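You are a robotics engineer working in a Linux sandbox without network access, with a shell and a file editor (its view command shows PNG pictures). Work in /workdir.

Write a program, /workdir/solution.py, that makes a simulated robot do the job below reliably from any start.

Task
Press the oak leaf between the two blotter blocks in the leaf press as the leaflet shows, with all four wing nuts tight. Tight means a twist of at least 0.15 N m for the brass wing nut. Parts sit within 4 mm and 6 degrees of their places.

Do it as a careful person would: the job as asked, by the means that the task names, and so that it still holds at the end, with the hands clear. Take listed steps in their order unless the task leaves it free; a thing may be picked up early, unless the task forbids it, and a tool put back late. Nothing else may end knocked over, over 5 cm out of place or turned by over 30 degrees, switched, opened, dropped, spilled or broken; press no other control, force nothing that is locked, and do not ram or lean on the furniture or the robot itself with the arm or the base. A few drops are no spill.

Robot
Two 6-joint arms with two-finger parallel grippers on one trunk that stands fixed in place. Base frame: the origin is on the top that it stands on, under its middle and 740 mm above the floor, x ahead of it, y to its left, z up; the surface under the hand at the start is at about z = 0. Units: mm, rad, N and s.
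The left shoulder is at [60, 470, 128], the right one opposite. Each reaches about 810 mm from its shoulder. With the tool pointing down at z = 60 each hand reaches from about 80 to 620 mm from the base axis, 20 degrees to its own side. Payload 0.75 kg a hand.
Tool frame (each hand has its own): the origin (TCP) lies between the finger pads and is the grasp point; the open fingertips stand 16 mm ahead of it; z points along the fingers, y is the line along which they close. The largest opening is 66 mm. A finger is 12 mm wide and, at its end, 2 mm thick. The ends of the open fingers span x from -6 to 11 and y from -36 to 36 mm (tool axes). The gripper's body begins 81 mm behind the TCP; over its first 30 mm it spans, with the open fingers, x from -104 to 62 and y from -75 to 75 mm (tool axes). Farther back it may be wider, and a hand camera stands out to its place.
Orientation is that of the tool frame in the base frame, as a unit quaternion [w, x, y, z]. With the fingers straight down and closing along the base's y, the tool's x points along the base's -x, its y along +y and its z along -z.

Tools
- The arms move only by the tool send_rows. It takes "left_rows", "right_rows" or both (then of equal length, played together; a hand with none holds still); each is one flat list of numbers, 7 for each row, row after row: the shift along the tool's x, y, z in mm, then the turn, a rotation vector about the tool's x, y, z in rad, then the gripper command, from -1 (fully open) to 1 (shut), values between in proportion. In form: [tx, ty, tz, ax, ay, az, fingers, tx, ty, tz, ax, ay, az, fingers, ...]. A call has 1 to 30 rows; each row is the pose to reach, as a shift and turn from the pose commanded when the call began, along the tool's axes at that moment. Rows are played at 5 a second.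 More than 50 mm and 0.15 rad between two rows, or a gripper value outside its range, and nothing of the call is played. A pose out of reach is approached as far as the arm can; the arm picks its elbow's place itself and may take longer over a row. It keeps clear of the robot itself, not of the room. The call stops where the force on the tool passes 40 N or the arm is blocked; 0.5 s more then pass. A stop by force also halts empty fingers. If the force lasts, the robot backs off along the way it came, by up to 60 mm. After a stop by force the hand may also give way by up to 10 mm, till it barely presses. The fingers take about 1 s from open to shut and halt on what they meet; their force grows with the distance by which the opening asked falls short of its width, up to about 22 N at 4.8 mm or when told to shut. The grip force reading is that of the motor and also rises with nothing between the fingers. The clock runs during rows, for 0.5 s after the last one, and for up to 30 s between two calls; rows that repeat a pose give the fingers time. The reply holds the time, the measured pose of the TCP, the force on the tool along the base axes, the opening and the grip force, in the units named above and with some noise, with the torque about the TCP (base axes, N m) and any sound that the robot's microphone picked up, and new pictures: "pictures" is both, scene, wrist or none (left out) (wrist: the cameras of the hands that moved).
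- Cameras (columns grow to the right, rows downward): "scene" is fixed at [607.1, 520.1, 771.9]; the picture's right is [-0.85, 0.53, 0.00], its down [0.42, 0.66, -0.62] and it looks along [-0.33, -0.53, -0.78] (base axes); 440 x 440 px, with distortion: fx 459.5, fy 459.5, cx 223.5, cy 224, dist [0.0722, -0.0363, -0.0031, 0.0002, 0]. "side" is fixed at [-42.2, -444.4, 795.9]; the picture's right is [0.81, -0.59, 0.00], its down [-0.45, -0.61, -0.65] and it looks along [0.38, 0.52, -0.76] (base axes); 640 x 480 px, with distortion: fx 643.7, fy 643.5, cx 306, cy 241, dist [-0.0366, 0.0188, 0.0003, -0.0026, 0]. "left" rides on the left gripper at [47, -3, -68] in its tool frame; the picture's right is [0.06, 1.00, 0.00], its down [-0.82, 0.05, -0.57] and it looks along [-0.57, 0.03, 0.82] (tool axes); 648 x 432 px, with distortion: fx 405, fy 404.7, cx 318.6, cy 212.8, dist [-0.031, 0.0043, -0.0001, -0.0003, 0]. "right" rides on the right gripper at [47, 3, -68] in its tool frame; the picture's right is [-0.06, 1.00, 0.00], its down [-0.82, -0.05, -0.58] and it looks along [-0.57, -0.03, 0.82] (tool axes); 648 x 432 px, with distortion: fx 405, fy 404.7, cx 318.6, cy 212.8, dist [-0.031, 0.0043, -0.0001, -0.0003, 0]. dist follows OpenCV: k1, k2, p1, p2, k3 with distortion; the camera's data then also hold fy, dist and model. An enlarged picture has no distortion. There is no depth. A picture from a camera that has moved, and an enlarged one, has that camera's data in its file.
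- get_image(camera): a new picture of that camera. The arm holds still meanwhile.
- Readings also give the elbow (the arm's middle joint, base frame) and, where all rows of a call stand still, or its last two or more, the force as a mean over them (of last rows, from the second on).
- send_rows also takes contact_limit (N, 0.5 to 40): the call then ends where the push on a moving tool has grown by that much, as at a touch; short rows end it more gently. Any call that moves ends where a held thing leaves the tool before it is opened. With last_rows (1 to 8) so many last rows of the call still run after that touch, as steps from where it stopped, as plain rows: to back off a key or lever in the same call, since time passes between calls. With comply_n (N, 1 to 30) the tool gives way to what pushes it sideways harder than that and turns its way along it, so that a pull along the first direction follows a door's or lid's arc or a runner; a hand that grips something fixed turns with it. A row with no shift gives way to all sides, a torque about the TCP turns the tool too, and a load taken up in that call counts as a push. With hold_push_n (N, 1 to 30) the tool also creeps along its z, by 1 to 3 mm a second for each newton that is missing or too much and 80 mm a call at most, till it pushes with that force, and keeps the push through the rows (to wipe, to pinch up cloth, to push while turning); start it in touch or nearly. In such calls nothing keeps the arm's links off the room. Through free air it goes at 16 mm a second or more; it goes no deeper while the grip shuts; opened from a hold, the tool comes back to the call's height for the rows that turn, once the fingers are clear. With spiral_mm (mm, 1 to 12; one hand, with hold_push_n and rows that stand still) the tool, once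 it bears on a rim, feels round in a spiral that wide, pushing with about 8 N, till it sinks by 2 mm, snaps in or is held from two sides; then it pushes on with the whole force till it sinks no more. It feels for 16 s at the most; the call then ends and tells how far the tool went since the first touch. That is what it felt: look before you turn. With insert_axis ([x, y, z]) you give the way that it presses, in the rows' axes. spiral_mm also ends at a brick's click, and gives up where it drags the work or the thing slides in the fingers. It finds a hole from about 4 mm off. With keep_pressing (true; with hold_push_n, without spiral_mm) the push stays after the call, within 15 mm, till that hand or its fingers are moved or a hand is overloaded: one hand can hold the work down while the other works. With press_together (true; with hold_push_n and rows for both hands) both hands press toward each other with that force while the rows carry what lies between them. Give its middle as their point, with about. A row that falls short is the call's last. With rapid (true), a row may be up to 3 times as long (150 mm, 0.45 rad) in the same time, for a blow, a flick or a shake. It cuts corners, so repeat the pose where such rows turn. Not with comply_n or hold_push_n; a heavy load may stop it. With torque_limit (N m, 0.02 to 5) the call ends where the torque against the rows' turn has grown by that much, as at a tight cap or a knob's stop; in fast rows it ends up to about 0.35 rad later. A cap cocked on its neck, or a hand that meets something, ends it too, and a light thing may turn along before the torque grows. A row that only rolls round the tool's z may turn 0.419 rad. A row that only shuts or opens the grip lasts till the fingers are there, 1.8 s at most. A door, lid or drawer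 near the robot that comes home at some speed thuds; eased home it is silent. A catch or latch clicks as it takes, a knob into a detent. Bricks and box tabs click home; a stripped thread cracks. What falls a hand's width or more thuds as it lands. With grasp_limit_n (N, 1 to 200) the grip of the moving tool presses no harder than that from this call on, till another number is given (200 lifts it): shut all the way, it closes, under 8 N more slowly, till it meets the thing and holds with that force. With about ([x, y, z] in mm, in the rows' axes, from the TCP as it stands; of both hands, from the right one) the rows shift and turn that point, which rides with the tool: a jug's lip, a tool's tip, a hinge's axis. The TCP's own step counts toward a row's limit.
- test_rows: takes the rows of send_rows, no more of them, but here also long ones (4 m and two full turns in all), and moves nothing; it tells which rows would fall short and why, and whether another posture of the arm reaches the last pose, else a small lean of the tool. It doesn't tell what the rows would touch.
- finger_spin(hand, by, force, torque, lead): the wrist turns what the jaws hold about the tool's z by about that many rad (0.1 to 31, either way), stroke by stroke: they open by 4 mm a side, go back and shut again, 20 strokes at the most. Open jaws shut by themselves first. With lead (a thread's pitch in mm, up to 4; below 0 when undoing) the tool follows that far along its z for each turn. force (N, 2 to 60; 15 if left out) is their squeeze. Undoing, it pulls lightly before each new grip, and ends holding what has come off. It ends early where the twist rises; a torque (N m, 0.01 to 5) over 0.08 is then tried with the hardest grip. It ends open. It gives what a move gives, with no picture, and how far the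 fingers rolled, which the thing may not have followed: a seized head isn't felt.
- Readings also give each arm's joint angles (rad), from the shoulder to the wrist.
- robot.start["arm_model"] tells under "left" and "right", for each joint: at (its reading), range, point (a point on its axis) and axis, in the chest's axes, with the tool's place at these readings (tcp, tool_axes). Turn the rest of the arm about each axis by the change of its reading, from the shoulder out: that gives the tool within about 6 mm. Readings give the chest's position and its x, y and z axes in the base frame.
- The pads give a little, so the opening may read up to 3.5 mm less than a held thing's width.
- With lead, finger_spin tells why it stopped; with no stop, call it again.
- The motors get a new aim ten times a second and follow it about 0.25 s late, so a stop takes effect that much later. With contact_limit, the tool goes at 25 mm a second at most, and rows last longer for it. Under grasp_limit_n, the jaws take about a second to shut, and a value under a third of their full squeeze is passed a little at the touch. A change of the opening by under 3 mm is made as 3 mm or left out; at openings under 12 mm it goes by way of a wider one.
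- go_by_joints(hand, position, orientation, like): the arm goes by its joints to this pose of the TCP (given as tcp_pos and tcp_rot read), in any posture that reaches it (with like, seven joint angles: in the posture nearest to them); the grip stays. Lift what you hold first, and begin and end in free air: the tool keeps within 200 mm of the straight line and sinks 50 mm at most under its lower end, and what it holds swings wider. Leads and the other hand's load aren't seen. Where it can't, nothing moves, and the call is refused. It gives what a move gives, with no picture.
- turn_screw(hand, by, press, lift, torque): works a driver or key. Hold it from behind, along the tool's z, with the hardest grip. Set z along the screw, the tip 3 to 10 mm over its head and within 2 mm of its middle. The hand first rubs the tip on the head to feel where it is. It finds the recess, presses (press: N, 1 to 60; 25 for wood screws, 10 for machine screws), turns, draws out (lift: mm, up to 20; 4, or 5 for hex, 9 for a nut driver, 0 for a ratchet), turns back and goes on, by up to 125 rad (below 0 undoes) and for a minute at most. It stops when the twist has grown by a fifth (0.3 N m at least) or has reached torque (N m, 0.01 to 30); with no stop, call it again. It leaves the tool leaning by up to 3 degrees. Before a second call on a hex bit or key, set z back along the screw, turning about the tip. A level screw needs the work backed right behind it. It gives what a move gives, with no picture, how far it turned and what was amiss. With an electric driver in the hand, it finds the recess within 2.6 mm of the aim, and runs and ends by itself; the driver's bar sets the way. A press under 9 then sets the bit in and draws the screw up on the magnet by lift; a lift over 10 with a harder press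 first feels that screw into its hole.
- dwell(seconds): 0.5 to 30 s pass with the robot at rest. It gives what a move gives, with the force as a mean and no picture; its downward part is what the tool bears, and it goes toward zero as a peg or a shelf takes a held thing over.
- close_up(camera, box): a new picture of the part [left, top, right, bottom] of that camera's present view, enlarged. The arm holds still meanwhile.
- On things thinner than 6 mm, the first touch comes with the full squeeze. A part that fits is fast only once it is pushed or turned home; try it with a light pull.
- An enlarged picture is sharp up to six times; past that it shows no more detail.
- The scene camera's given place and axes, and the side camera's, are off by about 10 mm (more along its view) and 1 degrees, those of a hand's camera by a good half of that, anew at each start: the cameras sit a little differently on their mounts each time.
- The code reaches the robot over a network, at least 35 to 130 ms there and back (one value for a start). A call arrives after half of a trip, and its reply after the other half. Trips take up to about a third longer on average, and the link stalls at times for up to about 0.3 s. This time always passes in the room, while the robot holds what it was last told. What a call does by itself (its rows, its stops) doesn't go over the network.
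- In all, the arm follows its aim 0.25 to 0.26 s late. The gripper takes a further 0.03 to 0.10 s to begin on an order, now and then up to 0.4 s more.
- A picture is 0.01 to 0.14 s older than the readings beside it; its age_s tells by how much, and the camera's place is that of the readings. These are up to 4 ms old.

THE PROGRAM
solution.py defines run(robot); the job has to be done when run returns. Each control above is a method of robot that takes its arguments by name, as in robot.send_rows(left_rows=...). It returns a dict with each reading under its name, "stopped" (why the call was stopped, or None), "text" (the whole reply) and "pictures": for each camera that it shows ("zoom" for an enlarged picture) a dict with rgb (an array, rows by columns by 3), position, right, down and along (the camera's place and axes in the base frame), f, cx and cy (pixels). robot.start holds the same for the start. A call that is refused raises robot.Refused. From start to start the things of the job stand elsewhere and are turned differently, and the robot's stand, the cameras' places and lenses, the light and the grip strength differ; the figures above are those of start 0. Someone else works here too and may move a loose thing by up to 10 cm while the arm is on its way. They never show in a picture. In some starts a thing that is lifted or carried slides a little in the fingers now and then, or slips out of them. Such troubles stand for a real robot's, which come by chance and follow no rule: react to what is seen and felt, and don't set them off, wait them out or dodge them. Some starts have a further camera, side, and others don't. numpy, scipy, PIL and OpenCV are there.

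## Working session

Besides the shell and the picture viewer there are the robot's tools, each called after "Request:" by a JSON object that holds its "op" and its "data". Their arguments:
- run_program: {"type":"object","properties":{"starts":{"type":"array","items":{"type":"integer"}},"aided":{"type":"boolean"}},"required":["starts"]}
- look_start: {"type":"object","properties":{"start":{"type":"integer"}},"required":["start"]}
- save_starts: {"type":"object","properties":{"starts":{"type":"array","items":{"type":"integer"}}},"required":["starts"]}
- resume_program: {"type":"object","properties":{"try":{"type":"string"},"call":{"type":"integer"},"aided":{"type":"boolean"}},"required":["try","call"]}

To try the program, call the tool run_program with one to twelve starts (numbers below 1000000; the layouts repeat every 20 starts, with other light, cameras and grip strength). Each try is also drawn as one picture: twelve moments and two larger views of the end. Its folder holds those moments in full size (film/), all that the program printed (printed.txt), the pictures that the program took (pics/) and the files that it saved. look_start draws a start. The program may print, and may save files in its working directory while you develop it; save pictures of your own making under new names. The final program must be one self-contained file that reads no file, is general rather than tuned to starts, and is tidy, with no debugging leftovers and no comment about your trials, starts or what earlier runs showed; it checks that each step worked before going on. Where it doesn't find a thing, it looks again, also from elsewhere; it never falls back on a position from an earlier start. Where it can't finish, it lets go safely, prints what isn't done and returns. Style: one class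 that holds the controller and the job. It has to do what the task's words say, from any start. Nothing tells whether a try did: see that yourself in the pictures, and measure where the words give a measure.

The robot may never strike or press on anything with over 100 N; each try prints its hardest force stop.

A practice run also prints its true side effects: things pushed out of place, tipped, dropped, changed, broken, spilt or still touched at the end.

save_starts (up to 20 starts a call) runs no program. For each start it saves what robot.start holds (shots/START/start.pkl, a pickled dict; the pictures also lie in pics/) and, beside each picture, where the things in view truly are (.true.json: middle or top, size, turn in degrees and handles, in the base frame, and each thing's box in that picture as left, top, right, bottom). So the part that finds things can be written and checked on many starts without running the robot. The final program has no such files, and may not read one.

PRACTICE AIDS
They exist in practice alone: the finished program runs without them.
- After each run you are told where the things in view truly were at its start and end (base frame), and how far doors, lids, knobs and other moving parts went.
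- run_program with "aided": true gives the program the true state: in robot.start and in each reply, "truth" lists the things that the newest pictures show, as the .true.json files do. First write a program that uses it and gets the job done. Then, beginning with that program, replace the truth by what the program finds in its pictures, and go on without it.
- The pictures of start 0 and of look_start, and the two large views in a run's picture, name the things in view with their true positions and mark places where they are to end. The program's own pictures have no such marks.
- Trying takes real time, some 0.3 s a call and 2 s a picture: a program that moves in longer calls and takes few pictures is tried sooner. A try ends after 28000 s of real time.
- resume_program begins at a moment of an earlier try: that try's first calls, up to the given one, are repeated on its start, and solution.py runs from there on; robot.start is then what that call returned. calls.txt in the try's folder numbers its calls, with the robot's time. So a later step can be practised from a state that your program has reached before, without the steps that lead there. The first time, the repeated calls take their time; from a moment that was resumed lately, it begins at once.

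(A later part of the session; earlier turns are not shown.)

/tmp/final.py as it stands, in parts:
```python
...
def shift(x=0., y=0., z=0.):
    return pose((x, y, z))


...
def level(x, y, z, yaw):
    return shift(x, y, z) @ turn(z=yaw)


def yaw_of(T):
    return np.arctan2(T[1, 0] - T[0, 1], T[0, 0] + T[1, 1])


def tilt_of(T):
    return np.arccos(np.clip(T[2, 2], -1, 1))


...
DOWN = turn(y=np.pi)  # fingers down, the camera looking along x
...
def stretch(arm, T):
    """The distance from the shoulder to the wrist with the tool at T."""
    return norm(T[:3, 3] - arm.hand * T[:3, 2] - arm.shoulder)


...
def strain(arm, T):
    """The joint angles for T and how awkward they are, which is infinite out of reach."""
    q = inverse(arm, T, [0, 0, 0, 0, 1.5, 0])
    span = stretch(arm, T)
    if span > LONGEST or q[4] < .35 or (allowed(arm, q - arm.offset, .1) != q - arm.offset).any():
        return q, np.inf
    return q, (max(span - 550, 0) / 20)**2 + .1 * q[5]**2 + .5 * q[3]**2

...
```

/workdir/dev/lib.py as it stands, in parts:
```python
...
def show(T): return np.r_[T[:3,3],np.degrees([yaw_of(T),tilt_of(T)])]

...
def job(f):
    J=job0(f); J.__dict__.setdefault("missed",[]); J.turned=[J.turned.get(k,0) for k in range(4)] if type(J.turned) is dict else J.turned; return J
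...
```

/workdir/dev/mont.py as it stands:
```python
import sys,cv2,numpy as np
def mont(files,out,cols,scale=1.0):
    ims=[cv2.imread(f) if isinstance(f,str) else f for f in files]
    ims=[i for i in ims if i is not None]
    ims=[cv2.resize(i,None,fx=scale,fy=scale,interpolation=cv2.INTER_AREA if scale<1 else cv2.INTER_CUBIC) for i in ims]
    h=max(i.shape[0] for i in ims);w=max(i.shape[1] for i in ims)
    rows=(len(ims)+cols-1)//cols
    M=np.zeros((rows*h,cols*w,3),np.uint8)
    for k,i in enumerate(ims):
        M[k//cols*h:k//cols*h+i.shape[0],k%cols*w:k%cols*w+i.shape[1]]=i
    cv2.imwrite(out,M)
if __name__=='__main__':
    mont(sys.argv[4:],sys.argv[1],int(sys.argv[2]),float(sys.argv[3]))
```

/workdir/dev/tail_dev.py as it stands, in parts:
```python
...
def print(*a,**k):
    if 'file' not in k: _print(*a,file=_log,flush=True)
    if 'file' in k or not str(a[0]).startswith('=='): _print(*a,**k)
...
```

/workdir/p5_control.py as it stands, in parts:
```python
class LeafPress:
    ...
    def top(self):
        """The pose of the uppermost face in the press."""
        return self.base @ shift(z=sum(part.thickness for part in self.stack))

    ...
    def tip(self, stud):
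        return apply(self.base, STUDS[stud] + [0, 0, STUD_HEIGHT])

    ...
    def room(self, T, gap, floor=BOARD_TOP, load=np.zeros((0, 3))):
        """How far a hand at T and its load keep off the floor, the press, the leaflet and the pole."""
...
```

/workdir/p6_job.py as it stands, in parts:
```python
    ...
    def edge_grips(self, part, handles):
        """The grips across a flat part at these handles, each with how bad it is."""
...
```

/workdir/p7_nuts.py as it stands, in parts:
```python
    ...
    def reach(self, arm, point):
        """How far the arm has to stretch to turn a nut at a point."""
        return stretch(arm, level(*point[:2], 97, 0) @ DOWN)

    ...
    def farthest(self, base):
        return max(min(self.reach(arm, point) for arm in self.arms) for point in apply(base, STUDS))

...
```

```bash
cd /workdir && cat p1_geom.py p2_vision.py p3_models.py
```

```text
"""Press the oak leaf between two blotters in the leaf press and tighten its four wing nuts.

All poses are 4 x 4 matrices in the base frame, in mm and rad. The readings of the arms are off
by degrees, so the program first calibrates each arm and its camera on the press base. Every
part is then located by fitting its edges to pictures of the hand cameras.
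"""
from contextlib import suppress
from copy import copy
from functools import lru_cache
from itertools import product
from types import SimpleNamespace

import cv2
import numpy as np
from numpy.linalg import inv, norm
from scipy.optimize import least_squares
from scipy.spatial.transform import Rotation

# ---------------------------------------------------------------------------------- poses


def pose(position=(0, 0, 0), rotation=np.eye(3)):
    T = np.eye(4)
    T[:3, :3], T[:3, 3] = rotation, position
    return T


def shift(x=0., y=0., z=0.):
    return pose((x, y, z))


def turn(x=0., y=0., z=0.):
    return pose(rotation=cv2.Rodrigues(np.array([x, y, z], float))[0])


def twist(six):
    """The pose with this shift and rotation vector."""
    return shift(*six[:3]) @ turn(*six[3:])


def untwist(T):
    return np.r_[T[:3, 3], Rotation.from_matrix(T[:3, :3]).as_rotvec()]


def level(x, y, z, yaw):
    return shift(x, y, z) @ turn(z=yaw)


def yaw_of(T):
    return np.arctan2(T[1, 0] - T[0, 1], T[0, 0] + T[1, 1])


def tilt_of(T):
    return np.arccos(np.clip(T[2, 2], -1, 1))


def levelled(T):
    return level(*T[:3, 3], yaw_of(T))


def wrap(angle, period=2 * np.pi):
    return (angle + period / 2) % period - period / 2


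def same_way(T, like):
    """The pose of a thing with two like ends, the way round that is closest to `like`."""
    return T if T[:3, 0] @ like[:3, 0] > 0 else T @ FLIP


def is_near(T, other, distance, angle):
    """Whether a pose lies within this distance and angle of another, along that one's axes."""
    error = untwist(inv(other) @ T)
    return np.hypot(norm(error[:3] / distance), norm(error[3:] / angle)) < 1


def apply(T, points):
    return np.asarray(points, float) @ T[:3, :3].T + T[:3, 3]


DOWN = turn(y=np.pi)  # fingers down, the camera looking along x
FLIP = turn(z=np.pi)

# ----------------------------------------------------------------------------- kinematics

JOINTS = [0, 1, 3, 4, 5, 6]  # the entries of a reading that are real joints
SHOULDER, ROLL = np.eye(6)[[1, 5]]
LONGEST = 594.  # from the shoulder to the wrist
OPEN, SHUT = 67., -1.  # openings to ask of the fingers


def make_arm(name, start):
    """An arm's geometry with all joints at zero, and its state. Both arms count angles alike."""
    model = start["arm_model"][name]
    at, points, axes, limits = (np.array(model[key], float)[JOINTS]
                                for key in ("at", "point", "axis", "range"))
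    T, home_points, signs = shift(*np.round(start["chest position"])), [], []
    for angle, point, axis in zip(at, points, axes):
        home_points.append(apply(T, point))
        signs.append(np.sign((T[:3, :3] @ axis).sum()))
        T = T @ shift(*point) @ turn(*-angle * axis / norm(axis)) @ shift(*-point)
    _, shoulder, elbow, _, wrist, _ = home_points
    return SimpleNamespace(
        name=name, side=np.sign(shoulder[1]), sign=np.array(signs), limits=np.sort(limits.T * signs, 0),
        shoulder=shoulder, upper=(elbow - shoulder) * [1, 0, 1], fore=norm(wrist - elbow),
        hand=norm(apply(T, model["tcp"]) - wrist),
        q=at * signs, command=None, offset=np.zeros(6), opening=OPEN, gap=66.,
        load=None, parked=False)


def forward(arm, q):
    return (shift(*arm.shoulder) @ turn(z=q[0]) @ turn(y=q[1]) @ shift(*arm.upper) @ turn(y=q[2])
            @ shift(z=arm.fore) @ turn(z=q[3]) @ turn(y=q[4]) @ turn(z=q[5]) @ shift(z=arm.hand))


def stretch(arm, T):
    """The distance from the shoulder to the wrist with the tool at T."""
    return norm(T[:3, 3] - arm.hand * T[:3, 2] - arm.shoulder)


def inverse(arm, T, like, longest=np.inf):
    """The joint angles that reach T, or come closest to it, with the wrist posture of `like`."""
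    d, upper = T[:3, 3] - arm.hand * T[:3, 2] - arm.shoulder, norm(arm.upper)
    span = np.clip(norm(d), 50, min(upper + arm.fore - 1e-3, longest))
    heading, lean = np.arctan2(d[1], d[0]), np.arctan2(norm(d[:2]), d[2])
    upper_lean = (lean - np.arccos((span**2 + upper**2 - arm.fore**2) / (2 * span * upper))
                  - np.arctan2(arm.upper[0], arm.upper[2]))
    fore_lean = lean + np.arccos((span**2 + arm.fore**2 - upper**2) / (2 * span * arm.fore))
    W = turn(y=-fore_lean) @ turn(z=-heading) @ T
    options = np.array([[heading, upper_lean, fore_lean - upper_lean,
                         np.arctan2(s * W[1, 2], s * W[0, 2]), s * np.arccos(min(W[2, 2], 1)),
                         np.arctan2(s * W[2, 1], -s * W[2, 0])] for s in (1, -1)])
    return min(options, key=lambda q: norm((q - like)[3:5]))


def route(arm, q, goals, speed=1.):
    """Joint angles, a row apart, along straight lines from q through these poses."""
    path = []
    for goal in goals:
        end, origin = inverse(arm, goal, q, LONGEST + 2), forward(arm, q)[:3, 3]
        rows = max(norm(goal[:3, 3] - origin) / 28, abs(end - q).max() / .1) / speed
        for share in (1 - np.cos(np.linspace(0, np.pi, int(rows) + 3)[1:])) / 2:
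            between = q + share * (end - q)
            T = pose(origin + share * (goal[:3, 3] - origin), forward(arm, between)[:3, :3])
            path.append(inverse(arm, T, between, LONGEST + 2))
        q = end
    return path


def droop(arm, q):
    """How far each joint rests from its command: the middle and half the width of the dead band."""
    lever = (apply(turn(y=q[1]), arm.upper)[0] + arm.fore * np.sin(q[1] + q[2]) - 450) / 100
    weight = arm.load.weight if arm.load else 0
    return (np.array([0, -17 - 3.8 * lever - 4 * weight, -8.5 - 2.3 * weight, 0, 0, 0]) / 1000,
            np.array([2.5, 13.5 + 3.5 * lever, 7, 3, 3, 2.5]) / 1000)


def allowed(arm, q, margin):
    """The closest joint angles that keep this far from the joints' ends."""
    return np.clip(q, arm.limits[0] + margin, arm.limits[1] - margin)


def strain(arm, T):
    """The joint angles for T and how awkward they are, which is infinite out of reach."""
    q = inverse(arm, T, [0, 0, 0, 0, 1.5, 0])
    span = stretch(arm, T)
    if span > LONGEST or q[4] < .35 or (allowed(arm, q - arm.offset, .1) != q - arm.offset).any():
        return q, np.inf
    return q, (max(span - 550, 0) / 20)**2 + .1 * q[5]**2 + .5 * q[3]**2

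# --------------------------------------------------------------------------------- vision
# A model maps the camera's place, in the part's frame, to groups of edge samples. A sample is a
# point and its tangent. A group also says what its edges look like: a "step" towards the inside,
# "any" step or a dark "line", in which mix of brightness, redness and yellowness, and how strong.

WIDE = (24, 16, 10, 6, 4, 3, 3)  # how many pixels far edges are sought in each round of a fit


def make_view(picture):
    """A picture without distortion, as brightness, redness and yellowness."""
    K = np.array([[picture["f"], 0, picture["cx"]],
                  [0, picture.get("fy", picture["f"]), picture["cy"]], [0, 0, 1]])
    rgb = picture["rgb"]
    if "dist" in picture:
        maps = cv2.initUndistortRectifyMap(K, np.array(picture["dist"], float), None, K,
                                           rgb.shape[1::-1], cv2.CV_32FC1)
        rgb = cv2.remap(rgb, *maps, cv2.INTER_CUBIC, borderMode=cv2.BORDER_REPLICATE)
    axes = np.transpose([picture["right"], picture["down"], picture["along"]])
    log = np.log(cv2.GaussianBlur(rgb.astype(np.float32), (0, 0), .7) + 10)
    return SimpleNamespace(
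        K=K, T=pose(picture["position"], Rotation.from_matrix(axes).as_matrix()), rgb=rgb,
        tones=np.dstack([log.mean(2), log[..., 0] - log[..., 1], log[..., 1] - log[..., 2]]),
        free=np.ones(rgb.shape[:2], np.uint8))


def project(view, points):
    seen = apply(inv(view.T), points)
    return seen[..., :2] / np.maximum(seen[..., 2:], 1) * np.diag(view.K)[:2] + view.K[:2, 2]


def on_plane(view, pixel, z):
    """Where the ray of this pixel comes down to the height z."""
    ray = view.T[:3, :3] @ inv(view.K) @ [*pixel, 1]
    return view.T[:3, 3] + ray * (z - view.T[2, 3]) / ray[2]


def sample(image, pixels):
    return cv2.remap(image, pixels.astype(np.float32), None, cv2.INTER_LINEAR,
                     borderMode=cv2.BORDER_REPLICATE)


def visible(view, pixels):
    return cv2.remap(view.free, pixels.astype(np.float32), None, cv2.INTER_NEAREST) > 0


def hide(view, *bodies):
    """The view without what the convex hulls of these sets of points cover."""
    view = copy(view)
    view.free = view.free.copy()
    for points in bodies:
        hull = cv2.convexHull(project(view, points).clip(-5000, 5000).round().astype(np.int32))
        cv2.fillConvexPoly(view.free, hull, 0)
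        cv2.polylines(view.free, [hull], True, 0, 7)
    return view


def along(corners, step, closed=True):
    """Edge samples along a polygon."""
    corners = np.asarray(corners, float)
    corners = np.vstack([corners, corners[:1]]) if closed else corners
    sides = np.diff(corners, axis=0)
    lengths = norm(sides, axis=1) + 1e-9
    ends = np.cumsum(lengths)
    count = max(1, round(ends[-1] / step))
    s = (np.arange(count) + .5) * ends[-1] / count
    k = np.searchsorted(ends, s)
    tangents = sides[k] / lengths[k, None]
    return np.hstack([corners[k + 1] - (ends[k] - s)[:, None] * tangents, tangents])


def rectangle(a, b, z=0.):
    return np.array([[a, b, z], [-a, b, z], [-a, -b, z], [a, -b, z]], float)


def circle(radius, z, centre=(0, 0), count=20):
    angles = np.arange(count) * 2 * np.pi / count
    return np.c_[centre[0] + radius * np.cos(angles), centre[1] + radius * np.sin(angles),
                 np.full(count, z)]


def silhouette(solids, eye, step):
    """Edge samples around a union of convex solids, each given by its corners."""
    ahead = np.vstack(solids).mean(0) - eye
    ahead /= norm(ahead)
    right = np.cross(ahead, np.eye(3)[np.argmin(abs(ahead))])
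    axes = np.array([right, np.cross(ahead, right), ahead * norm(right)]).T

    def flatten(points):
        seen = (points - eye) @ axes
        return 1000 * seen[:, :2] / seen[:, 2:]

    rims = [solid[cv2.convexHull(flatten(solid).astype(np.float32), clockwise=True,
                                 returnPoints=False)[:, 0]] for solid in solids]
    edges = []
    for rim in rims:
        samples = along(rim, step)
        for other in rims:
            if other is not rim:
                corners = flatten(other)
                sides = np.roll(corners, -1, 0) - corners
                d = flatten(samples[:, :3])[:, None] - corners
                outside = (sides[:, 0] * d[..., 1] - sides[:, 1] * d[..., 0]) / norm(sides, axis=1)
                samples = samples[outside.max(1) > 1]
        edges.append(samples)
    return np.vstack(edges)


def find_edges(view, T, model, reach):
    """Rows of a model point, the pixel where its edge shows, the edge's normal and a weight."""
    found = []
    steps = np.arange(-reach - 3, reach + 4.)
    for samples, kind, mix, strength in model(apply(inv(T), view.T[:3, 3])):
        if not len(samples):
            continue
        pixels = project(view, apply(T, samples[:, :3]))
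        tangents = project(view, apply(T, samples[:, :3] + .1 * samples[:, 3:])) - pixels
        tangents /= norm(tangents, axis=1, keepdims=True) + 1e-12
        normals = tangents[:, ::-1] * [1, -1]
        grid = pixels[:, None] + steps[:, None] * normals[:, None]
        tones = sum(sample(view.tones, grid + k * tangents[:, None]) for k in (-1, 0, 1)) / 3
        bias, tones = .75 * (tones[:, 4:-2, 0] - tones[:, 2:-4, 0]) * (kind != "line"), tones * mix
        if kind == "line":
            score = ((tones[:, 6:] + tones[:, :-6]) / 2 - tones[:, 3:-3]).sum(2)
        else:
            rise = tones[:, 4:-2] - tones[:, 2:-4]
            score = rise.sum(2) if kind == "step" else norm(rise, axis=2)
        free = visible(view, grid)
        free = free[:, 1:-5] & free[:, 5:-1]
        peak = (score[:, 1:-1] >= score[:, 2:]) & (score[:, 1:-1] >= score[:, :-2]) & free[:, 1:-1]
        rating = np.where(peak, score[:, 1:-1], 0) * np.exp(-.5 * (steps[4:-4] / reach)**2)
        i, j = np.arange(len(samples)), 1 + rating.argmax(1)
        before, height, after = score[i, j - 1], score[i, j], score[i, j + 1]
        bend = np.minimum(before - 2 * height + after, -1e-9)
        offset = steps[3 + j] + bias[i, j] + np.clip((before - after) / 2 / bend, -.5, .5)
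        weight = np.clip(height / strength - .3, 0, 1) * peak[i, j - 1]
        rows = np.c_[samples[:, :3], pixels + offset[:, None] * normals, normals, weight]
        found.append(rows[free[:, reach]])
    return np.vstack(found)


def fit(views, model, guess, spread, reaches=(16, 10, 6, 4, 3, 3), begin=None):
    """Fit a model's edges to the views. `spread` is how unsure the guess is, along its axes."""
    T, prior = guess if begin is None else begin, 1 / np.square(spread)
    for reach in reaches:
        edges = [find_edges(view, T, model, reach) for view in views]

        def misses(T):
            return np.concatenate([((project(view, apply(T, rows[:, :3])) - rows[:, 3:5])
                                    * rows[:, 5:7]).sum(1) for view, rows in zip(views, edges)])

        strength = np.concatenate([rows[:, 7] for rows in edges])
        miss, step, away = misses(T), np.zeros(6), untwist(inv(guess) @ T)
        J = np.transpose([(misses(T @ twist(d)) - miss) / d.sum()
                          for d in np.diag([1e-2] * 3 + [1e-4] * 3)])
        for scale in np.maximum(reach / np.array([1.5, 3, 5, 5]), .6):
            weight = strength / (1 + ((miss + J @ step) / scale)**2)**2 / scale**2
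            information = (J.T * weight) @ J
            step = -np.linalg.solve(information + np.diag(prior), J.T @ (weight * miss) + prior * away)
        T = T @ twist(step)
    support = strength[abs(misses(T)) < 1.3].sum()
    return SimpleNamespace(T=T, support=support, share=support / max(len(miss), 1),
                           information=information)


def best(fits):
    return max(fits, key=lambda found: found.support, default=None)


def from_above(view, z, xs, ys):
    """The view's tones on a level grid at the height z, and where they are usable."""
    X, Y = np.meshgrid(xs, ys)
    points = np.dstack([X, Y, np.full_like(X, z)])
    pixels = project(view, points)
    free = cv2.erode(visible(view, pixels).astype(np.uint8), np.ones((5, 5))) > 0
    free &= norm(points[..., :2] - view.T[:2, 3], axis=2) < 2.2 * (view.T[2, 3] - z)
    pixel_size = norm(points.mean((0, 1)) - view.T[:3, 3]) / view.K[0, 0]
    tones = cv2.GaussianBlur(view.tones, (0, 0), max(.4 * (xs[1] - xs[0]) / pixel_size, .3))
    return cv2.GaussianBlur(sample(tones, pixels), (0, 0), .7), free


def edge_maps(tones, free, kind, mix, strength, slack):
    """How well an edge shows within `slack` cells of every cell, for 24 directions."""
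    dy, dx = np.gradient(tones * np.float32(mix), axis=(0, 1))
    maps = []
    for angle in np.arange(24, dtype=np.float32) * np.float32(np.pi / 12):
        c, s = np.cos(angle), np.sin(angle)
        rise, cross = c * dx + s * dy, c * dy - s * dx
        if kind == "line":
            gy, gx = np.gradient(rise.sum(2))
            score = 6 * (c * gx + s * gy) - 4 * abs(c * gy - s * gx)
        elif kind == "step":
            score = 2 * (rise.sum(2) - abs(cross.sum(2)))
        else:
            score = 2 * (norm(rise, axis=2) - norm(cross, axis=2))
        score = cv2.dilate(np.clip(score / strength, 0, 1) * free, np.ones((2 * slack + 1,) * 2))
        maps.append(cv2.GaussianBlur(np.where(free, score, .3).astype(np.float32), (0, 0), slack))
    return np.array(maps)


def vote(maps, samples, cell, margin):
    """How well level edge samples show when they are shifted to each cell within the margin."""
    places = (samples[:, :2] / cell).round().astype(int).clip(-margin, margin) + margin
    bins = (np.arctan2(samples[:, 3], -samples[:, 4]) * 12 / np.pi).round().astype(int) % 24
    rows, columns = np.array(maps.shape[1:]) - 2 * margin
    return sum(maps[k, j:j + rows, i:i + columns] for (i, j), k in zip(places, bins))


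def candidates(view, model, point, count, period=np.pi, reach=330):
    """The level poses within reach of a point, at its height, at which a flat model shows best."""
    steps, margin = np.arange(-reach, reach, 1.5), 45
    tones, free = from_above(view, point[2], point[0] + steps, point[1] + steps)
    if not free.any():
        return []
    xs, ys = point[0] + steps[free.any(0)], point[1] + steps[free.any(1)]
    crop, yaws, votes = np.ix_(free.any(1), free.any(0)), np.arange(0, period, np.pi / 36), 0
    for samples, *look in model(np.array([0, 0, 1e4])):
        samples = samples[abs(samples[:, 2]) < 10].reshape(-1, 3)
        if len(samples):
            maps = np.pad(edge_maps(tones[crop], free[crop], *look, 2)[:, ::2, ::2],
                          [(0, 0), (margin, margin), (margin, margin)], constant_values=.3)
            votes += np.array([vote(maps, apply(turn(z=yaw), samples).reshape(-1, 6), 3, margin)
                               for yaw in yaws])
    poses = []
    for _ in range(count):
        k, j, i = np.unravel_index(votes.argmax(), votes.shape)
        poses.append(level(xs[2 * i], ys[2 * j], point[2], yaws[k]))
        votes[abs(wrap(yaws - yaws[k], period)) < .3, max(j - 6, 0):j + 7, max(i - 6, 0):i + 7] = 0
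    return poses


def slanted_candidates(view, model, point, period):
    """Likely poses of a flat model that may lean on something near a point."""
    poses, seen = [], copy(view)
    for slope, heading in [(0, 0), *product((.35, .7), np.arange(8) * np.pi / 4)]:
        plane = shift(*point) @ turn(slope * np.cos(heading), slope * np.sin(heading))
        seen.T = inv(plane) @ view.T
        poses += [plane @ T for T in candidates(seen, model, np.zeros(3), 2, period, 140)]
    return poses


def spots(view, z):
    """The places at the height z where something small and coloured shows, the clearest first."""
    xs, ys = np.arange(40, 580, 1.5), np.arange(-480, 500, 1.5)
    tones, free = from_above(view, z, xs, ys)
    dy, dx = np.gradient(tones * np.float32([.3, .5, 1]), axis=(0, 1))
    weight = free / ((dx**2 + dy**2).sum(2) + .05**2)
    xx, yy, xy = (cv2.GaussianBlur((a * b).sum(2) * weight, (0, 0), 6)
                  for a, b in ((dx, dx), (dy, dy), (dx, dy)))
    score = xx + yy - np.hypot(xx - yy, 2 * xy)
    j, i = np.nonzero((score == cv2.dilate(score, np.ones((21, 21)))) & (score > .08))
    return [np.array([xs[i[k]], ys[j[k]], z]) for k in np.argsort(-score[j, i])]


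def solid_candidates(view, model, point, poses, reach, count):
    """Those of the poses, moved sideways by up to `reach`, at which a small model shows best."""
    cell, margin = .6, 60
    steps = cell * np.arange(-round(reach / cell) - margin, round(reach / cell) + margin + 1)
    eye = view.T[:3, 3]
    tones, free = from_above(view, point[2], point[0] + steps, point[1] + steps)
    maps, rated = edge_maps(tones, free, *model(eye)[0][1:], 1), []
    for T in poses:
        samples = model(apply(inv(T), eye))[0][0]
        rays = apply(T, [samples[:, :3], samples[:, :3] + samples[:, 3:]]) - eye
        here, ahead = eye - point + rays * (point[2] - eye[2]) / rays[..., 2:]
        votes = vote(maps, np.c_[here, ahead - here], cell, margin) / len(samples)
        j, i = np.unravel_index(votes.argmax(), votes.shape)
        rated.append((votes.max(), shift(steps[margin + i], steps[margin + j]) @ T))
    return sorted(rated, key=lambda pair: -pair[0])[:count]


def whitener(found, floor):
    """The matrix that scales the error of a fitted pose to standard deviations."""
    covariance = 9 * inv(found.information + 1e-4 * np.eye(6)) + np.diag(np.square(floor))
    return inv(np.linalg.cholesky(covariance))

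# ---------------------------------------------------------------------------------- parts
# A flat part's frame lies in the middle of its top face, x along its length. A nut's frame lies
# in the middle of its boss's top face, x along its wings and z the way they point.

BOARD_TOP, BASE_TOP = 9., 30.
STUDS = rectangle(89, 39)
STUD_HEIGHT, STUD_RADIUS, HOLE_RADIUS = 41.5, 3., 3.75
PLATE_THICKNESS, BLOTTER_THICKNESS, BASE_THICKNESS = 14., 9., 21.
BOSS_RADIUS, BOSS_HEIGHT, BORE_RADIUS, WING_HALF = 7.5, 10., 3.4, 1.8
PITCH = 1.
FIRST_TURN = 5.2  # as far as the wrist can roll in one go
RUN_DOWN = 2 * np.pi * 5.6 / PITCH  # the turn that leaves a nut half a millimetre short of tight
BACKLASH = .35  # how far the fingers roll before they meet the wings
TWIST = .33  # N m to tighten to, since the nuts take load off each other and friction adds to the reading
WING_TIP = 5.5  # the height of the flats at the wings' ends
WING = np.array([(6.9, -7), (12.2, -4.4), (17.5, 1.8), (17.9, 3.7), (17.9, 7.4), (17, 9.7),
                 (14.7, 10.8), (11, 10.8), (9.6, 9.6), (5.7, 0)])
KNOB_HEIGHT = 23.
KNOB = np.array([(15.6 * np.cos(a), KNOB_HEIGHT + 10.3 * np.sin(a)) for a in np.linspace(-1.2, 1.2, 7)])
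LEAF = np.array([(-55.7, 1), (-46, 6.8), (-40, 9.6), (-34, 11), (-30, 10.3), (-28, 9), (-20, 15.5),
                 (-12.5, 19.8), (-7, 21), (-2, 19.5), (1, 16.5), (2, 14.3), (10, 21.8), (15, 25),
                 (19.5, 26.1), (24, 24.5), (28, 20), (29.8, 15.2), (35, 21), (41.5, 23.2), (47, 21),
                 (52, 15.5), (55.4, 9.5), (58, 11), (62, 9.7), (66, 5), (67.5, 0)]) * 1.01 - [5.65, 0]
LOBES = [(13.9, -1, 52), (-12.6, -1, 43), (36.3, -1, 47)]


def slab_edges(half_length, half_width, thickness, eye):
    """A slab's top edges that face away from the eye, those that face it, and its visible feet."""
    far, near = [np.zeros((0, 6))], [np.zeros((0, 6))]
    corners = rectangle(half_length, half_width)
    for a, b in zip(corners, np.roll(corners, -1, 0)):
        (far if np.cross(b - a, eye - a)[2] > 0 else near).append(along([a, b], 4, False)[1:-1])
    near = np.vstack(near)
    return np.vstack(far), near, near - [0, 0, thickness, 0, 0, 0]


def stud_edges(eye, lowest):
    sides = []
    for stud in STUDS:
        aside = np.cross([0, 0, 1], eye - stud)
        aside *= STUD_RADIUS / norm(aside)
        low, high = stud + [0, 0, lowest], stud + [0, 0, STUD_HEIGHT - 2]
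        sides += [along([low + aside, high + aside], 3, False),
                  along([high - aside, low - aside], 3, False)]
    return np.vstack(sides)


def base_model(eye):
    far, _, _ = slab_edges(105, 55, BASE_THICKNESS, eye)
    return [(along(rectangle(76.2, 30.3), 4), "line", (1, 0, 0), .06),
            (far, "step", (0, 1, 0), .03), (stud_edges(eye, 6), "any", (.1, 1, 1), .07)]


def blotter_model(eye):
    far, near, feet = slab_edges(74, 28, BLOTTER_THICKNESS, eye)
    return [(far, "step", (1, -.5, -.5), .15), (near, "step", (1, 0, 0), .08),
            (feet, "step", (.3, -1, -1), .15)]


def leaf_model(eye):
    outline = np.vstack([LEAF * [1, -1], LEAF[-2::-1]])
    edges = along(np.c_[outline, np.full(len(outline), -.5)], 2)
    return [(edges[::2], "step", (0, 1, .3), .08), (edges[1::2], "any", (.5, 1, 1), .07)]


def plate_model(eye):
    far, near, feet = slab_edges(105, 55, PLATE_THICKNESS, eye)
    holes = np.vstack([along(circle(HOLE_RADIUS, 0, stud), 1.6) for stud in STUDS])
    return [(far, "any", (.5, 1, 1), .05), (near, "step", (1, 0, 0), .08), (feet, "any", (1, 0, 0), .07),
            (holes, "step", (-1, 0, 0), .25), (knob_edges(eye), "any", (.5, 1, 1), .15)]


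def knob_edges(eye):
    return silhouette([np.vstack([circle(*ring) for ring in KNOB])], eye, 3)


def stud_model(eye):
    """A stud above the top plate, in the frame of its tip."""
    stud = np.vstack([circle(STUD_RADIUS, -.4), circle(STUD_RADIUS, -7)])
    return [(silhouette([stud], eye, .8), "step", (.2, -1, -1), .08)]


def nut_solids():
    boss = np.vstack([circle(BOSS_RADIUS, 0), circle(BOSS_RADIUS, -BOSS_HEIGHT)])
    wing = np.vstack([np.insert(WING, 1, y, axis=1) for y in (WING_HALF, -WING_HALF)])
    return [boss, wing, wing * [-1, 1, 1]]


NUT = nut_solids()
NUT_POINTS = np.vstack(NUT)


def nut_model(eye):
    edges, rise = [silhouette(NUT, eye, 1.2)], eye[2] / norm(eye)
    if rise > .6 or rise < -.4:
        edges.append(along(circle(BORE_RADIUS, 0 if rise > 0 else -BOSS_HEIGHT), 1.2))
    return [(np.vstack(edges), "any", (.6, 1, 1), .15)]


def nut_poses(x, y, floor):
    """The ways in which a nut can stand or lie around this point."""
    poses = [level(x, y, floor + BOSS_HEIGHT, yaw) for yaw in np.arange(18) * np.pi / 18]
    for pitch, height in ((90, 7.3), (110, 6.8)):
        poses += [level(x, y, floor + height, yaw) @ turn(x=np.radians(pitch))
                  for yaw in np.arange(30) * np.pi / 15]
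    return poses


def finger_model(gap):
    """The outline of the fingers' ends, in the tool frame, as the hand's own camera sees it."""
    corners = np.array([[16.8, 16.5, -19], [9.6, 1.65, 16], [9.6, 0, 16], [-.4, 0, 16],
                        [-13.1, 3.5, -19]]) + [0, gap / 2, 0]
    samples = np.vstack([along(corners, 1.2, False), along(corners[::-1] * [1, -1, 1], 1.2, False)])
    return lambda eye: [(samples, "step", (-1, 0, 0), .15)]


def box_points(half_length, half_width, thickness):
    rim = along(rectangle(half_length, half_width), 20)[:, :3]
    rim = np.vstack([rim, rectangle(half_length, half_width)])
    return np.vstack([rim, rim - [0, 0, thickness]])


def make_part(name, model, points, handles, squeeze, weight=0., **more):
    """`points` span its body. A handle is a place to grip it: x, z and the width there."""
    return SimpleNamespace(name=name, model=model, points=points, thickness=-points[:, 2].min(),
                           handles=handles, squeeze=squeeze, weight=weight,
                           T=None, home=None, tried=[], misses=0, **more)


def tries(part, point):
    """How often the fingers came to this point of a part in vain."""
    return sum(norm(point - other) < 12 for other in part.tried)


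def make_blotter(name):
    return make_part(name, blotter_model, box_points(74, 28, BLOTTER_THICKNESS),
                     [(x, -2, 56) for x in (0, -22, 22, -44, 44)], 10, rest=30, period=np.pi, depth=4.5)


def make_leaf():
    return make_part("leaf", leaf_model, box_points(62, 26, 2), LOBES, 10,
                     rest=23, period=2 * np.pi, depth=5.5)


def make_plate():
    return make_part("top plate", plate_model, box_points(105, 55, PLATE_THICKNESS),
                     [(0, KNOB_HEIGHT, 31)], 200, 1.4, rest=33, period=np.pi, depth=8)


def make_nut(T):
    nut = make_part("wing nut", nut_model, NUT_POINTS, [], 15)
    nut.T = T
    return nut


def make_grip(T, width, push=0, side=0, rough=False):
    """The tool's pose in a part's frame, the part's width there, how far to press the fingers on
    the ground, from which side a grip on the faces comes, and whether the part may turn in it."""
    return SimpleNamespace(T=T, width=width, opening=min(max(width + 11, 24), OPEN),
                           push=push, side=side, rough=rough)


def grasp(point, yaw, lean, depth, aside=3.):
    """The tool's pose with a point `depth` behind the fingers' ends and `aside` towards the camera."""
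    return level(*point, yaw) @ DOWN @ turn(y=lean) @ shift(-aside, 0, depth - 16)


def tip_grips(T, pitches=range(-120, 91, 10)):
    """The grips on the wing tips of a nut at T, turned about the wings, each with how bad it is."""
    hold = (4.5, 3) if tilt_of(T) > .8 else (6.5, 1)
    return [(make_grip(grasp((0, 0, WING_TIP), yaw, np.radians(pitch), *hold), 2 * WING[:, 0].max()),
             (pitch / (45 if pitch < 0 else 30))**2 + 8 * (not -100 <= pitch <= 70))
            for yaw in (np.pi / 2, -np.pi / 2) for pitch in pitches]


def rough_grips(T):
    """The grips from above on whatever they meet of a nut at T, each with how bad it is."""
    grips = []
    for yaw, lean in product(np.arange(24) * np.pi / 12, np.radians([0, 15, -15, 30, -30])):
        points = apply(turn(z=-yaw) @ T, NUT_POINTS)
        ends = [np.average(points, 0, np.exp(side * (points[:, 1] - points[0, 1]) / 2)) for side in (1, -1)]
        middle = np.mean(ends, 0)
        depth = (middle[2] - points[:, 2].min() - 1) / np.cos(lean)
        tool = grasp(apply(turn(z=yaw), middle), yaw, lean, depth, 4)
        grips.append((make_grip(inv(T) @ tool, np.ptp(points[:, 1]), rough=True),
                      16 + .7 * norm((ends[0] - ends[1]) * [1, 0, .5])))
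    return grips
```

```bash
cd /workdir && for s in 263 283; do echo "--- $s"; awk '/add_part \[.top plate/{p=1} /find_nuts/{p=0} p' runs/078_start$s/log.txt | cut -c1-170 | head -70; done
```

```text
--- 263
== add_part ['top plate'] call 134 t 227 real 361 cpu 45
 find press 0.94 67 [303.48 113.36  29.25 150.68   0.  ]
 find press 0.96 114 [304.65 112.39  27.97 150.91   0.  ]
  level ['1.00 225 0.014']
top plate [ 285.3  -156.92   33.89   89.42    0.  ]
 press 0.98 56 [ 1.39  0.25  0.06 -0.06]
 refit 0.65 75 [-0.41  2.06 -0.97 -0.44 -0.32  0.31]
 at [-0.29 -0.04 -0.31]
 gap 31.2 31
 held top plate 0.55 [-0.2   1.78  0.81  0.05 -0.2   0.14] 31.2
 hover [-4.16  0.43 -6.95 -0.42 -0.87  0.24]
 sunk [-1.76  0.03 -1.28 -0.41 -0.37  0.04]
 in [ 0.51 -1.   23.48 -0.26 -0.46  0.17]
 held top plate 0.48 [-0.04  7.31  5.33  2.06 -2.35  4.81] 31.2
 hover [-6.56  0.16 -9.87 -0.36 -0.92 -0.11]
 sunk [-5.93 -0.67 -4.59 -0.22 -0.91  0.42]
 in [ 0.44 -3.06 28.43 -0.84 -0.56 -0.2 ]
 seat [ 0.44 -3.06 28.43 -0.84 -0.56 -0.2 ]
Trying again: the top plate did not go over the studs
 find press 0.97 200 [303.25 113.79  29.43 150.92   0.  ]
== add_part ['top plate'] call 198 t 326 real 516 cpu 52
  slanted ['0.88 452']
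top plate [ 292.5  -155.81   33.52   85.65    0.  ]
 find press 0.95 67 [303.18 113.56  29.39 150.62   0.  ]
 find press 0.96 115 [304.87 112.69  28.13 150.94   0.  ]
 press 0.97 117 [-0.03 -0.14 -0.05  0.01]
 check 0.68 [ 0.07 -1.49  0.61 -0.32]
Trying again: the upper blotter does not sit in its place
 find press 0.97 199 [303.17 113.74  29.5  150.88   0.  ]
== add_part ['upper blotter'] call 219 t 374 real 582 cpu 67
  slanted ['0.89 209']
upper blotter [302.75 116.04  48.92 150.23   4.33]
 rescue ['0.2 0 -3', '1.5 0 3', '1.7 0 -26', '1.8 0 3', '1.9 0 -26', '2.0 0 18']
 refit 1.0 60 [-1.2   0.58 -0.02  0.94 -2.8   0.45]
 at [ 0.34  0.07 -0.23]
 gap 55.4 56
Trying again: the left arm was stopped: stopped in row 1 (left hand): the held thing left the tool; the commanded pose is now the measured one
 find press 0.97 200 [303.39 113.81  29.39 150.92   0.  ]
== add_part ['upper blotter'] call 245 t 412 real 631 cpu 74
  slanted ['0.86 201', '0.67 157']
upper blotter [302.85 116.71  49.76 150.61   0.  ]
 rescue ['0.2 0 -3', '1.6 0 3', '1.7 0 18', '1.8 0 -1', '1.9 0 -26', '1.9 0 18']
 refit 1.0 61 [-1.05  0.72 -0.67  0.23  0.26  0.02]
 at [0.41 0.04 0.36]
 gap 55.4 56
Trying again: the left arm was stopped: stopped in row 1 (left hand): the held thing left the tool; the commanded pose is now the measured one
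 find press 0.97 200 [303.19 113.82  29.61 150.9    0.  ]
== add_part ['upper blotter'] call 269 t 448 real 690 cpu 83
  slanted ['0.81 191']
upper blotter [303.15 116.65  49.08 150.28   2.96]
 rescue ['0.2 0 -3', '1.6 0 3', '1.6 0 -26', '1.8 0 3', '1.9 0 -26', '1.9 0 18']
 refit 1.0 61 [-1.    0.54 -0.12  0.56 -2.4   0.09]
 at [-0.16 -0.32 -0.65]
 gap 55.4 56
 held upper blotter 1.0 [-0.08  0.22  0.08  0.05 -0.24 -0.02] 55.4
== add_part ['upper blotter'] call 295 t 485 real 747 cpu 90
  slanted ['0.97 227']
upper blotter [446.08 317.68  28.82  90.06   5.54]
 find press 0.97 162 [304.07 113.81  30.78 151.     0.  ]
 press 0.98 162 [-0.   -0.    0.17  0.02]
 check 1.0 [ 0.61  1.8  -5.59  0.14]
== add_part ['upper blotter'] call 303 t 502 real 772 cpu 98
  level ['1.00 94 0.011']
upper blotter [446.45 317.39  31.36  90.06   0.  ]
 refit 1.0 59 [ 0.09 -0.06 -1.67  0.14  0.17 -0.16]
 at [ 0.17 -0.53 -0.42]
 gap 55.4 56
 held upper blotter 0.96 [-0.54  0.34 -0.04  0.05  0.09  0.01] 55.4
 aside 1.0 13 [ 1.93 -0.68 -0.38]
 held upper blotter 0.97 [ 0.08  0.01  0.05 -0.02  0.02 -0.01] 55.4
--- 283
== add_part ['top plate'] call 187 t 336 real 531 cpu 81
 find press 0.8 57 [305.21 113.63  29.35 151.71   0.  ]
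 find press 0.96 116 [306.29 112.64  28.   150.96   0.  ]
  level []
  slanted ['0.84 424']
top plate [ 286.91 -155.44   33.34   89.59    0.  ]
 press 0.98 63 [ 1.12 -0.25  0.11  0.15]
 refit 0.73 84 [-2.16  3.25 -0.99 -0.55 -0.33  0.42]
  excess 2.0 -> 2.1
  excess 2.1 -> 1.0
 at [-0.19  1.4  -1.02]
 gap 31.2 31
 held top plate 0.38 [ 1.    3.1  -1.8  -0.78 -2.93  1.83] 30.9
 hover [ -6.01  -0.92 -10.69   1.46  -0.33  -0.51]
 sunk [-2.96 -0.9  -3.6   1.7   0.21 -0.8 ]
 in [-1.55 -1.16 26.16 -0.23  1.87 -0.12]
 held top plate 0.5 [ 1.38 -0.86 -1.63  1.53 -2.61  0.9 ] 30.9
 hover [-3.46 -0.12 -5.05  0.24 -0.23 -0.67]
 sunk [-2.58 -1.53 -1.49  0.55 -0.08 -0.18]
 in [-1.23 -1.88 24.22 -0.2   0.53 -0.1 ]
 seat [-1.23 -1.88 24.22 -0.2   0.53 -0.1 ]
 felt [-2.34 -3.45 17.97 -2.13  1.94 -1.41]
Trying again: the top plate did not go over the studs
 find press 0.97 180 [305.18 116.1   29.84 151.24   0.  ]
== add_part ['top plate'] call 268 t 481 real 786 cpu 103
  slanted ['0.81 406']
top plate [ 289.57 -153.31   32.52   89.03    0.  ]
 find press 0.8 56 [305.25 116.5   29.27 151.13   0.  ]
 find press 0.95 116 [307.36 114.98  28.2  151.01   0.  ]
 press 0.96 117 [-0.11 -0.02  0.11  0.02]
 check 0.68 [ 0.   -4.65  0.24 -0.95]
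Trying again: the upper blotter does not sit in its place
 find press 0.95 175 [305.64 116.06  29.97 151.2    0.  ]
== add_part ['upper blotter'] call 289 t 529 real 855 cpu 118
  slanted ['0.74 175']
upper blotter [305.62 121.51  51.72 149.94   0.  ]
 rescue ['0.2 0 -3', '1.6 0 3', '1.7 0 18', '1.8 0 -1', '1.9 0 -26', '1.9 0 18']
 refit 0.97 59 [ 0.31  1.27  2.05  0.16 -1.07  0.66]
 at [-0.57 -0.12 -0.07]
 gap 55.4 56
 held upper blotter 1.0 [-2.15 -0.2  -4.6   0.44  0.41 -0.2 ] 55.4
== add_part ['upper blotter'] call 321 t 573 real 916 cpu 126
  slanted ['0.97 228']
upper blotter [447.28 319.47  29.33  89.97   6.24]
 find press 0.88 161 [305.71 116.75  30.55 151.35   0.  ]
 press 0.85 158 [-0.12  0.04  0.6   0.01]
 check 0.99 [ 0.58  1.33 -4.46  0.88]
== add_part ['upper blotter'] call 329 t 590 real 945 cpu 134
  level ['1.00 94 0.008']
upper blotter [447.59 319.21  30.77  89.99   0.  ]
 refit 1.0 61 [ 0.73 -0.07 -0.86  0.05  0.29 -0.09]
 at [ 0.32 -0.36 -1.12]
 gap 55.4 56
 held upper blotter 0.86 [ 0.12 -0.54  0.28  0.53  0.28 -0.09] 55.4
 aside 1.0 13 [ 1.83 -0.61 -0.7 ]
 held upper blotter 0.97 [-0.18  0.06 -0.   -0.27  0.   -0.03] 55.4
 press 0.87 67 [ 1.75  0.23 -2.57 -0.35]
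 put [ 0.09  0.29 -1.33 -0.26  0.08  0.03]
 press 0.85 109 [-0.16  0.22  0.32  0.31]
 check 1.0 [ 0.53 -0.03  0.42 -0.36]
== add_part ['top plate'] call 357 t 623 real 999 cpu 136
 find press 0.83 58 [305.43 116.49  29.07 151.05   0.  ]
 find press 0.96 116 [307.58 114.98  28.57 151.04   0.  ]
  level ['0.95 213 0.027']
top plate [ 289.85 -153.27   33.45   88.98    0.  ]
 press 0.98 56 [ 1.47 -0.18 -0.52  0.33]
 refit 0.74 90 [-2.09  3.68 -1.16 -0.59 -0.23  0.47]
 at [-0.27  0.3   0.  ]
 gap 31.2 31
 held top plate 0.54 [-0.39  1.52  0.78 -0.15 -0.14 -0.26] 31.2
```

```bash
cd /workdir && cat dev/lib.py dev/creep3.py; ls dev; grep -h "held top plate" runs/07[5-8]*/log.txt | awk '{print $4}' | sort | uniq -c
```

```text
import sys,pickle,json,glob,os; sys.path.insert(0,'/workdir/dev')
from mont import mont
exec(compile(''.join(open(f).read() for f in sorted(glob.glob('/workdir/p[0-9]_*.py'))),'/workdir/solution.py','exec'))
np.set_printoptions(precision=2,suppress=True,linewidth=180)
def quat(q): return Rotation.from_quat([q[1],q[2],q[3],q[0]]).as_matrix()
def draw(v,items,info=None,scale=1):
    im=cv2.resize(v.rgb[:,:,::-1].copy(),None,fx=scale,fy=scale,interpolation=cv2.INTER_CUBIC)
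    for (T,model),col in zip(items,[(255,0,0),(0,0,255),(0,160,0),(255,0,255)]*9):
      for E,*_ in model(apply(inv(T),v.T[:3,3])):
        if len(E):
            for u in project(v,apply(T,E[:,:3])).clip(-999,9999): cv2.circle(im,tuple(np.round(((u+.5)*scale-.5)*16).astype(int)),12,col,-1,cv2.LINE_AA,4)
    if info: cv2.putText(im,info,(5,20),0,.6,(0,0,255),2)
    return im
def load(f):
    d=np.load(f); rgb=d['rgb']
    log=np.log(cv2.GaussianBlur(rgb.astype(np.float32),(0,0),.7)+10)
    return SimpleNamespace(K=d['K'],T=d['T'],rgb=rgb,free=d['free'].copy(),tool=d['tool'],q=d['q'],tones=np.dstack([log.mean(2),log[...,0]-log[...,1],log[...,1]-log[...,2]]))
class Unpick(pickle.Unpickler):
    def persistent_load(s,n): return globals()[n]
def state(f): return Unpick(open('/workdir/runs/'+f+'.pkl','rb')).load()
def show(T): return np.r_[T[:3,3],np.degrees([yaw_of(T),tilt_of(T)])]

def LOG(*a): print(*a,flush=True)

def job(f):
    J=job0(f); J.__dict__.setdefault("missed",[]); J.turned=[J.turned.get(k,0) for k in range(4)] if type(J.turned) is dict else J.turned; return J
def job0(f):
    J=LeafPress.__new__(LeafPress); J.__dict__.update(state(f)); return J
from creep import *
import warnings,glob; warnings.simplefilter('ignore')
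for d in sorted(sum((glob.glob('/workdir/runs/'+a) for a in sys.argv[1:]),[])):
    run=d[14:]; S=series(run); L=open(d+'/log.txt').read()
    steps=[(a,int(c)) for a,b,c in re.findall(r'== (\w+) (\[.*?\]) call (\d+)',L)]
    c0=[c for a,c in steps if a=='find_nuts'][0]; c1=[c for a,c in steps if a=='tighten'][0]; c2=S[-1,0]
    cp=[c for a,c in steps if a=='add_part'][-1]
    edges=[(cp,cp+8),(c0,c0+20),(c1-80,c1),((c1+c2)/2-40,(c1+c2)/2+40),(c2-60,c2)]; out=''
    for a,b in edges:
        m=(S[:,0]>a)&(S[:,0]<=b); v=np.nanmean(S[m,5:11],0)
        out+=' |'+' '.join('%4.1f,%4.1f'%tuple(v[i:i+2]) for i in (0,4))
    print(run[-3:],out)
an1.py
an2.py
an3.py
an4.py
an5.py
an6.py
an7.py
an8.py
an9.py
base0.py
basefits.pkl
bias.py
build.py
cmd.py
creep.py
creep2.py
creep3.py
crop.py
dr.sh
dz.py
ed.py
final.py
fing.py
kin.py
laytest.py
lg.sh
lib.py
lint.py
low.py
m1.png
m2.png
mont.py
p5_old.py
p6_old.py
pl.py
pl2.py
pl3.py
qs.py
sits.py
t1.py
t2.py
t3.py
t4.py
t5.py
t6.py
t7.py
t8.py
tail_a.py
tail_ctl.py
tail_dev.py
tail_drop.py
tail_nut.py
tail_run.py
tail_tmp.py
tips.py
turns.py
tx.py
tz.py
views005.pkl
vis0.py
zs.py
      1 0.38
      1 0.4
      2 0.48
      2 0.5
      1 0.54
      2 0.55
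      1 0.6
      1 0.61
      1 0.64
      1 0.65
      1 0.66
      1 0.7
      1 0.71
      1 0.72
      3 0.75
      3 0.77
      1 0.78
      2 0.8
      2 0.81
      3 0.82
      3 0.84
      1 0.85
      1 0.88
```

```bash
cd /workdir && ls runs/078_start263/*.jpg | sed -n 22,34p; python3 - <<'E'
import sys; sys.path.insert(0,'dev')
from lib import *
for r,c in (('078_start263','c134'),('078_start283','c187')):
    J=job(r+'/'+c); arm=J.right; part=J.parts[3]
    print(show(J.base), show(part.T), J.farthest(J.base), J.origin, [np.round(J.reach(a,J.tip(s))) for s in range(4) for a in J.arms])
    plans=[]
    for grip,bad in J.edge_grips(part,part.handles[:1]):
        for place in (shift(z=part.thickness), level(0,0,part.thickness,np.pi)):
            poses=[shift(z=z)@T@grip.T for T in (part.T,J.top()@place) for z in (7,40)]
            cost=bad+sum(strain(arm,T)[1] for T in poses)
            if cost<np.inf and all(J.room(T,66,0)>-3 for T in poses):
                cam=poses[2]@arm.camera
                plans.append((cost,np.degrees(np.pi-tilt_of(grip.T)),np.degrees(np.arcsin(-cam[2,2])),np.degrees(yaw_of(grip.T@DOWN)),stretch(arm,poses[3]),strain(arm,poses[2])[0]))
    for p in sorted(plans,key=lambda p:p[0])[:24]: print(np.array(p[:5]),p[5])
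E
```

```text
runs/078_start263/v056.jpg
runs/078_start263/v065.jpg
runs/078_start263/v067.jpg
runs/078_start263/v076.jpg
runs/078_start263/v078.jpg
runs/078_start263/v080.jpg
runs/078_start263/v089.jpg
runs/078_start263/v091.jpg
runs/078_start263/v100.jpg
runs/078_start263/v1002.jpg
runs/078_start263/v1013.jpg
runs/078_start263/v1017.jpg
runs/078_start263/v102.jpg
[302.53 113.47  28.27 150.84   0.  ] [ 285.67 -157.09   33.81   89.39    0.  ] 554.5554911984236 [303.55 113.25] [np.float64(413.0), np.float64(633.0), np.float64(555.0), np.float64(613.0), np.float64(527.0), np.float64(688.0), np.float64(374.0), np.float64(706.0)]
[  6.28  30.    24.34 -75.   562.07] [ 1.15  0.69  1.04  0.11  0.9  -0.22]
[  6.45  30.    24.34 -90.   561.6 ] [ 1.2   0.69  1.05 -0.09  0.89  0.17]
[  6.87  30.    24.34  90.   561.6 ] [ 1.2   0.69  1.05 -0.09  0.89  0.17]
[  6.94  30.    24.34 -60.   570.1 ] [ 1.1   0.73  0.97  0.28  0.99 -0.58]
[  6.95  30.    84.12 -60.   563.02] [1.1  0.7  1.03 0.29 0.96 2.54]
[  7.    30.    24.34 105.   562.07] [ 1.15  0.69  1.04  0.11  0.9  -0.22]
[  7.04  30.    84.12 -75.   554.33] [1.15 0.66 1.1  0.12 0.86 2.91]
[   7.25   30.     84.12 -105.    561.55] [ 1.25  0.69  1.04 -0.27  0.94 -2.58]
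[   7.37   30.     24.34 -105.    568.74] [ 1.25  0.72  0.99 -0.26  0.97  0.54]
[  7.41  38.    87.14 -45.   558.39] [1.02 0.72 1.06 0.58 0.96 2.08]
[  7.59  30.    24.34  75.   568.74] [ 1.25  0.72  0.99 -0.26  0.97  0.54]
[  7.59  38.    87.14 -60.   538.13] [1.08 0.63 1.21 0.46 0.75 2.38]
[  7.64  30.    84.12  75.   561.55] [ 1.25  0.69  1.04 -0.27  0.94 -2.58]
[  7.97  30.    84.12 105.   554.33] [1.15 0.66 1.1  0.12 0.86 2.91]
[   8.02   38.     87.14 -120.    555.5 ] [ 1.32  0.7   1.09 -0.57  0.93 -2.11]
[   8.05   38.     87.14 -105.    536.25] [ 1.27  0.63  1.23 -0.43  0.73 -2.43]
[  8.08  38.    87.14 -75.   527.  ] [1.14 0.59 1.29 0.2  0.62 2.83]
[  8.1   30.    24.34 120.   570.1 ] [ 1.1   0.73  0.97  0.28  0.99 -0.58]
[  8.12  30.    84.12 120.   563.02] [1.1  0.7  1.03 0.29 0.96 2.54]
[  8.14  38.    87.14  60.   555.5 ] [ 1.32  0.7   1.09 -0.57  0.93 -2.11]
[  8.29  38.    87.14 -90.   526.35] [ 1.21  0.59  1.29 -0.16  0.61 -2.9 ]
[  8.5   38.    87.14  75.   536.25] [ 1.27  0.63  1.23 -0.43  0.73 -2.43]
[  8.97  38.    87.14 120.   538.13] [1.08 0.63 1.21 0.46 0.75 2.38]
[  9.08  38.    87.14  90.   526.35] [ 1.21  0.59  1.29 -0.16  0.61 -2.9 ]
[303.07 114.41  28.99 151.37   0.  ] [ 286.91 -155.2    32.7    89.59    0.  ] 554.0756390001158 [304.48 114.19] [np.float64(413.0), np.float64(633.0), np.float64(554.0), np.float64(614.0), np.float64(526.0), np.float64(690.0), np.float64(374.0), np.float64(707.0)]
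[  6.4   30.    24.24 -75.   563.48] [ 1.15  0.69  1.03  0.12  0.9  -0.23]
[  6.53  30.    24.24 -90.   562.73] [ 1.2   0.69  1.04 -0.08  0.9   0.16]
[  6.95  30.    24.24  90.   562.73] [ 1.2   0.69  1.04 -0.08  0.9   0.16]
[  7.06  30.    83.72 -75.   555.76] [1.14 0.67 1.09 0.12 0.87 2.9 ]
[  7.1   30.    83.72 -60.   564.73] [1.1  0.71 1.02 0.3  0.97 2.53]
[  7.12  30.    24.24 105.   563.48] [ 1.15  0.69  1.03  0.12  0.9  -0.23]
[  7.21  30.    24.24 -60.   571.76] [ 1.1   0.73  0.96  0.29  1.   -0.59]
[   7.32   30.     83.72 -105.    562.38] [ 1.25  0.7   1.04 -0.27  0.94 -2.6 ]
[   7.49   30.     24.24 -105.    569.6 ] [ 1.24  0.72  0.98 -0.26  0.97  0.53]
[  7.51  38.    86.59 -45.   560.49] [1.02 0.72 1.05 0.58 0.97 2.07]
[  7.58  38.    86.59 -60.   539.95] [1.07 0.64 1.2  0.46 0.76 2.37]
[  7.7   30.    24.24  75.   569.6 ] [ 1.24  0.72  0.98 -0.26  0.97  0.53]
[  7.71  30.    83.72  75.   562.38] [ 1.25  0.7   1.04 -0.27  0.94 -2.6 ]
[  7.99  30.    83.72 105.   555.76] [1.14 0.67 1.09 0.12 0.87 2.9 ]
[   8.04   38.     86.59 -120.    555.89] [ 1.32  0.7   1.08 -0.57  0.93 -2.12]
[   8.06   38.     86.59 -105.    536.95] [ 1.27  0.63  1.22 -0.42  0.73 -2.45]
[  8.07  38.    86.59 -75.   528.47] [1.14 0.59 1.28 0.21 0.63 2.82]
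[  8.16  38.    86.59  60.   555.89] [ 1.32  0.7   1.08 -0.57  0.93 -2.12]
[  8.27  30.    83.72 120.   564.73] [1.1  0.71 1.02 0.3  0.97 2.53]
[  8.31  38.    86.59 -90.   527.43] [ 1.2   0.59  1.28 -0.14  0.61 -2.92]
[  8.37  30.    24.24 120.   571.76] [ 1.1   0.73  0.96  0.29  1.   -0.59]
[  8.52  38.    86.59  75.   536.95] [ 1.27  0.63  1.22 -0.42  0.73 -2.45]
[  8.97  38.    86.59 120.   539.95] [1.07 0.64 1.2  0.46 0.76 2.37]
[  9.11  38.    86.59  90.   527.43] [ 1.2   0.59  1.28 -0.14  0.61 -2.92]
```

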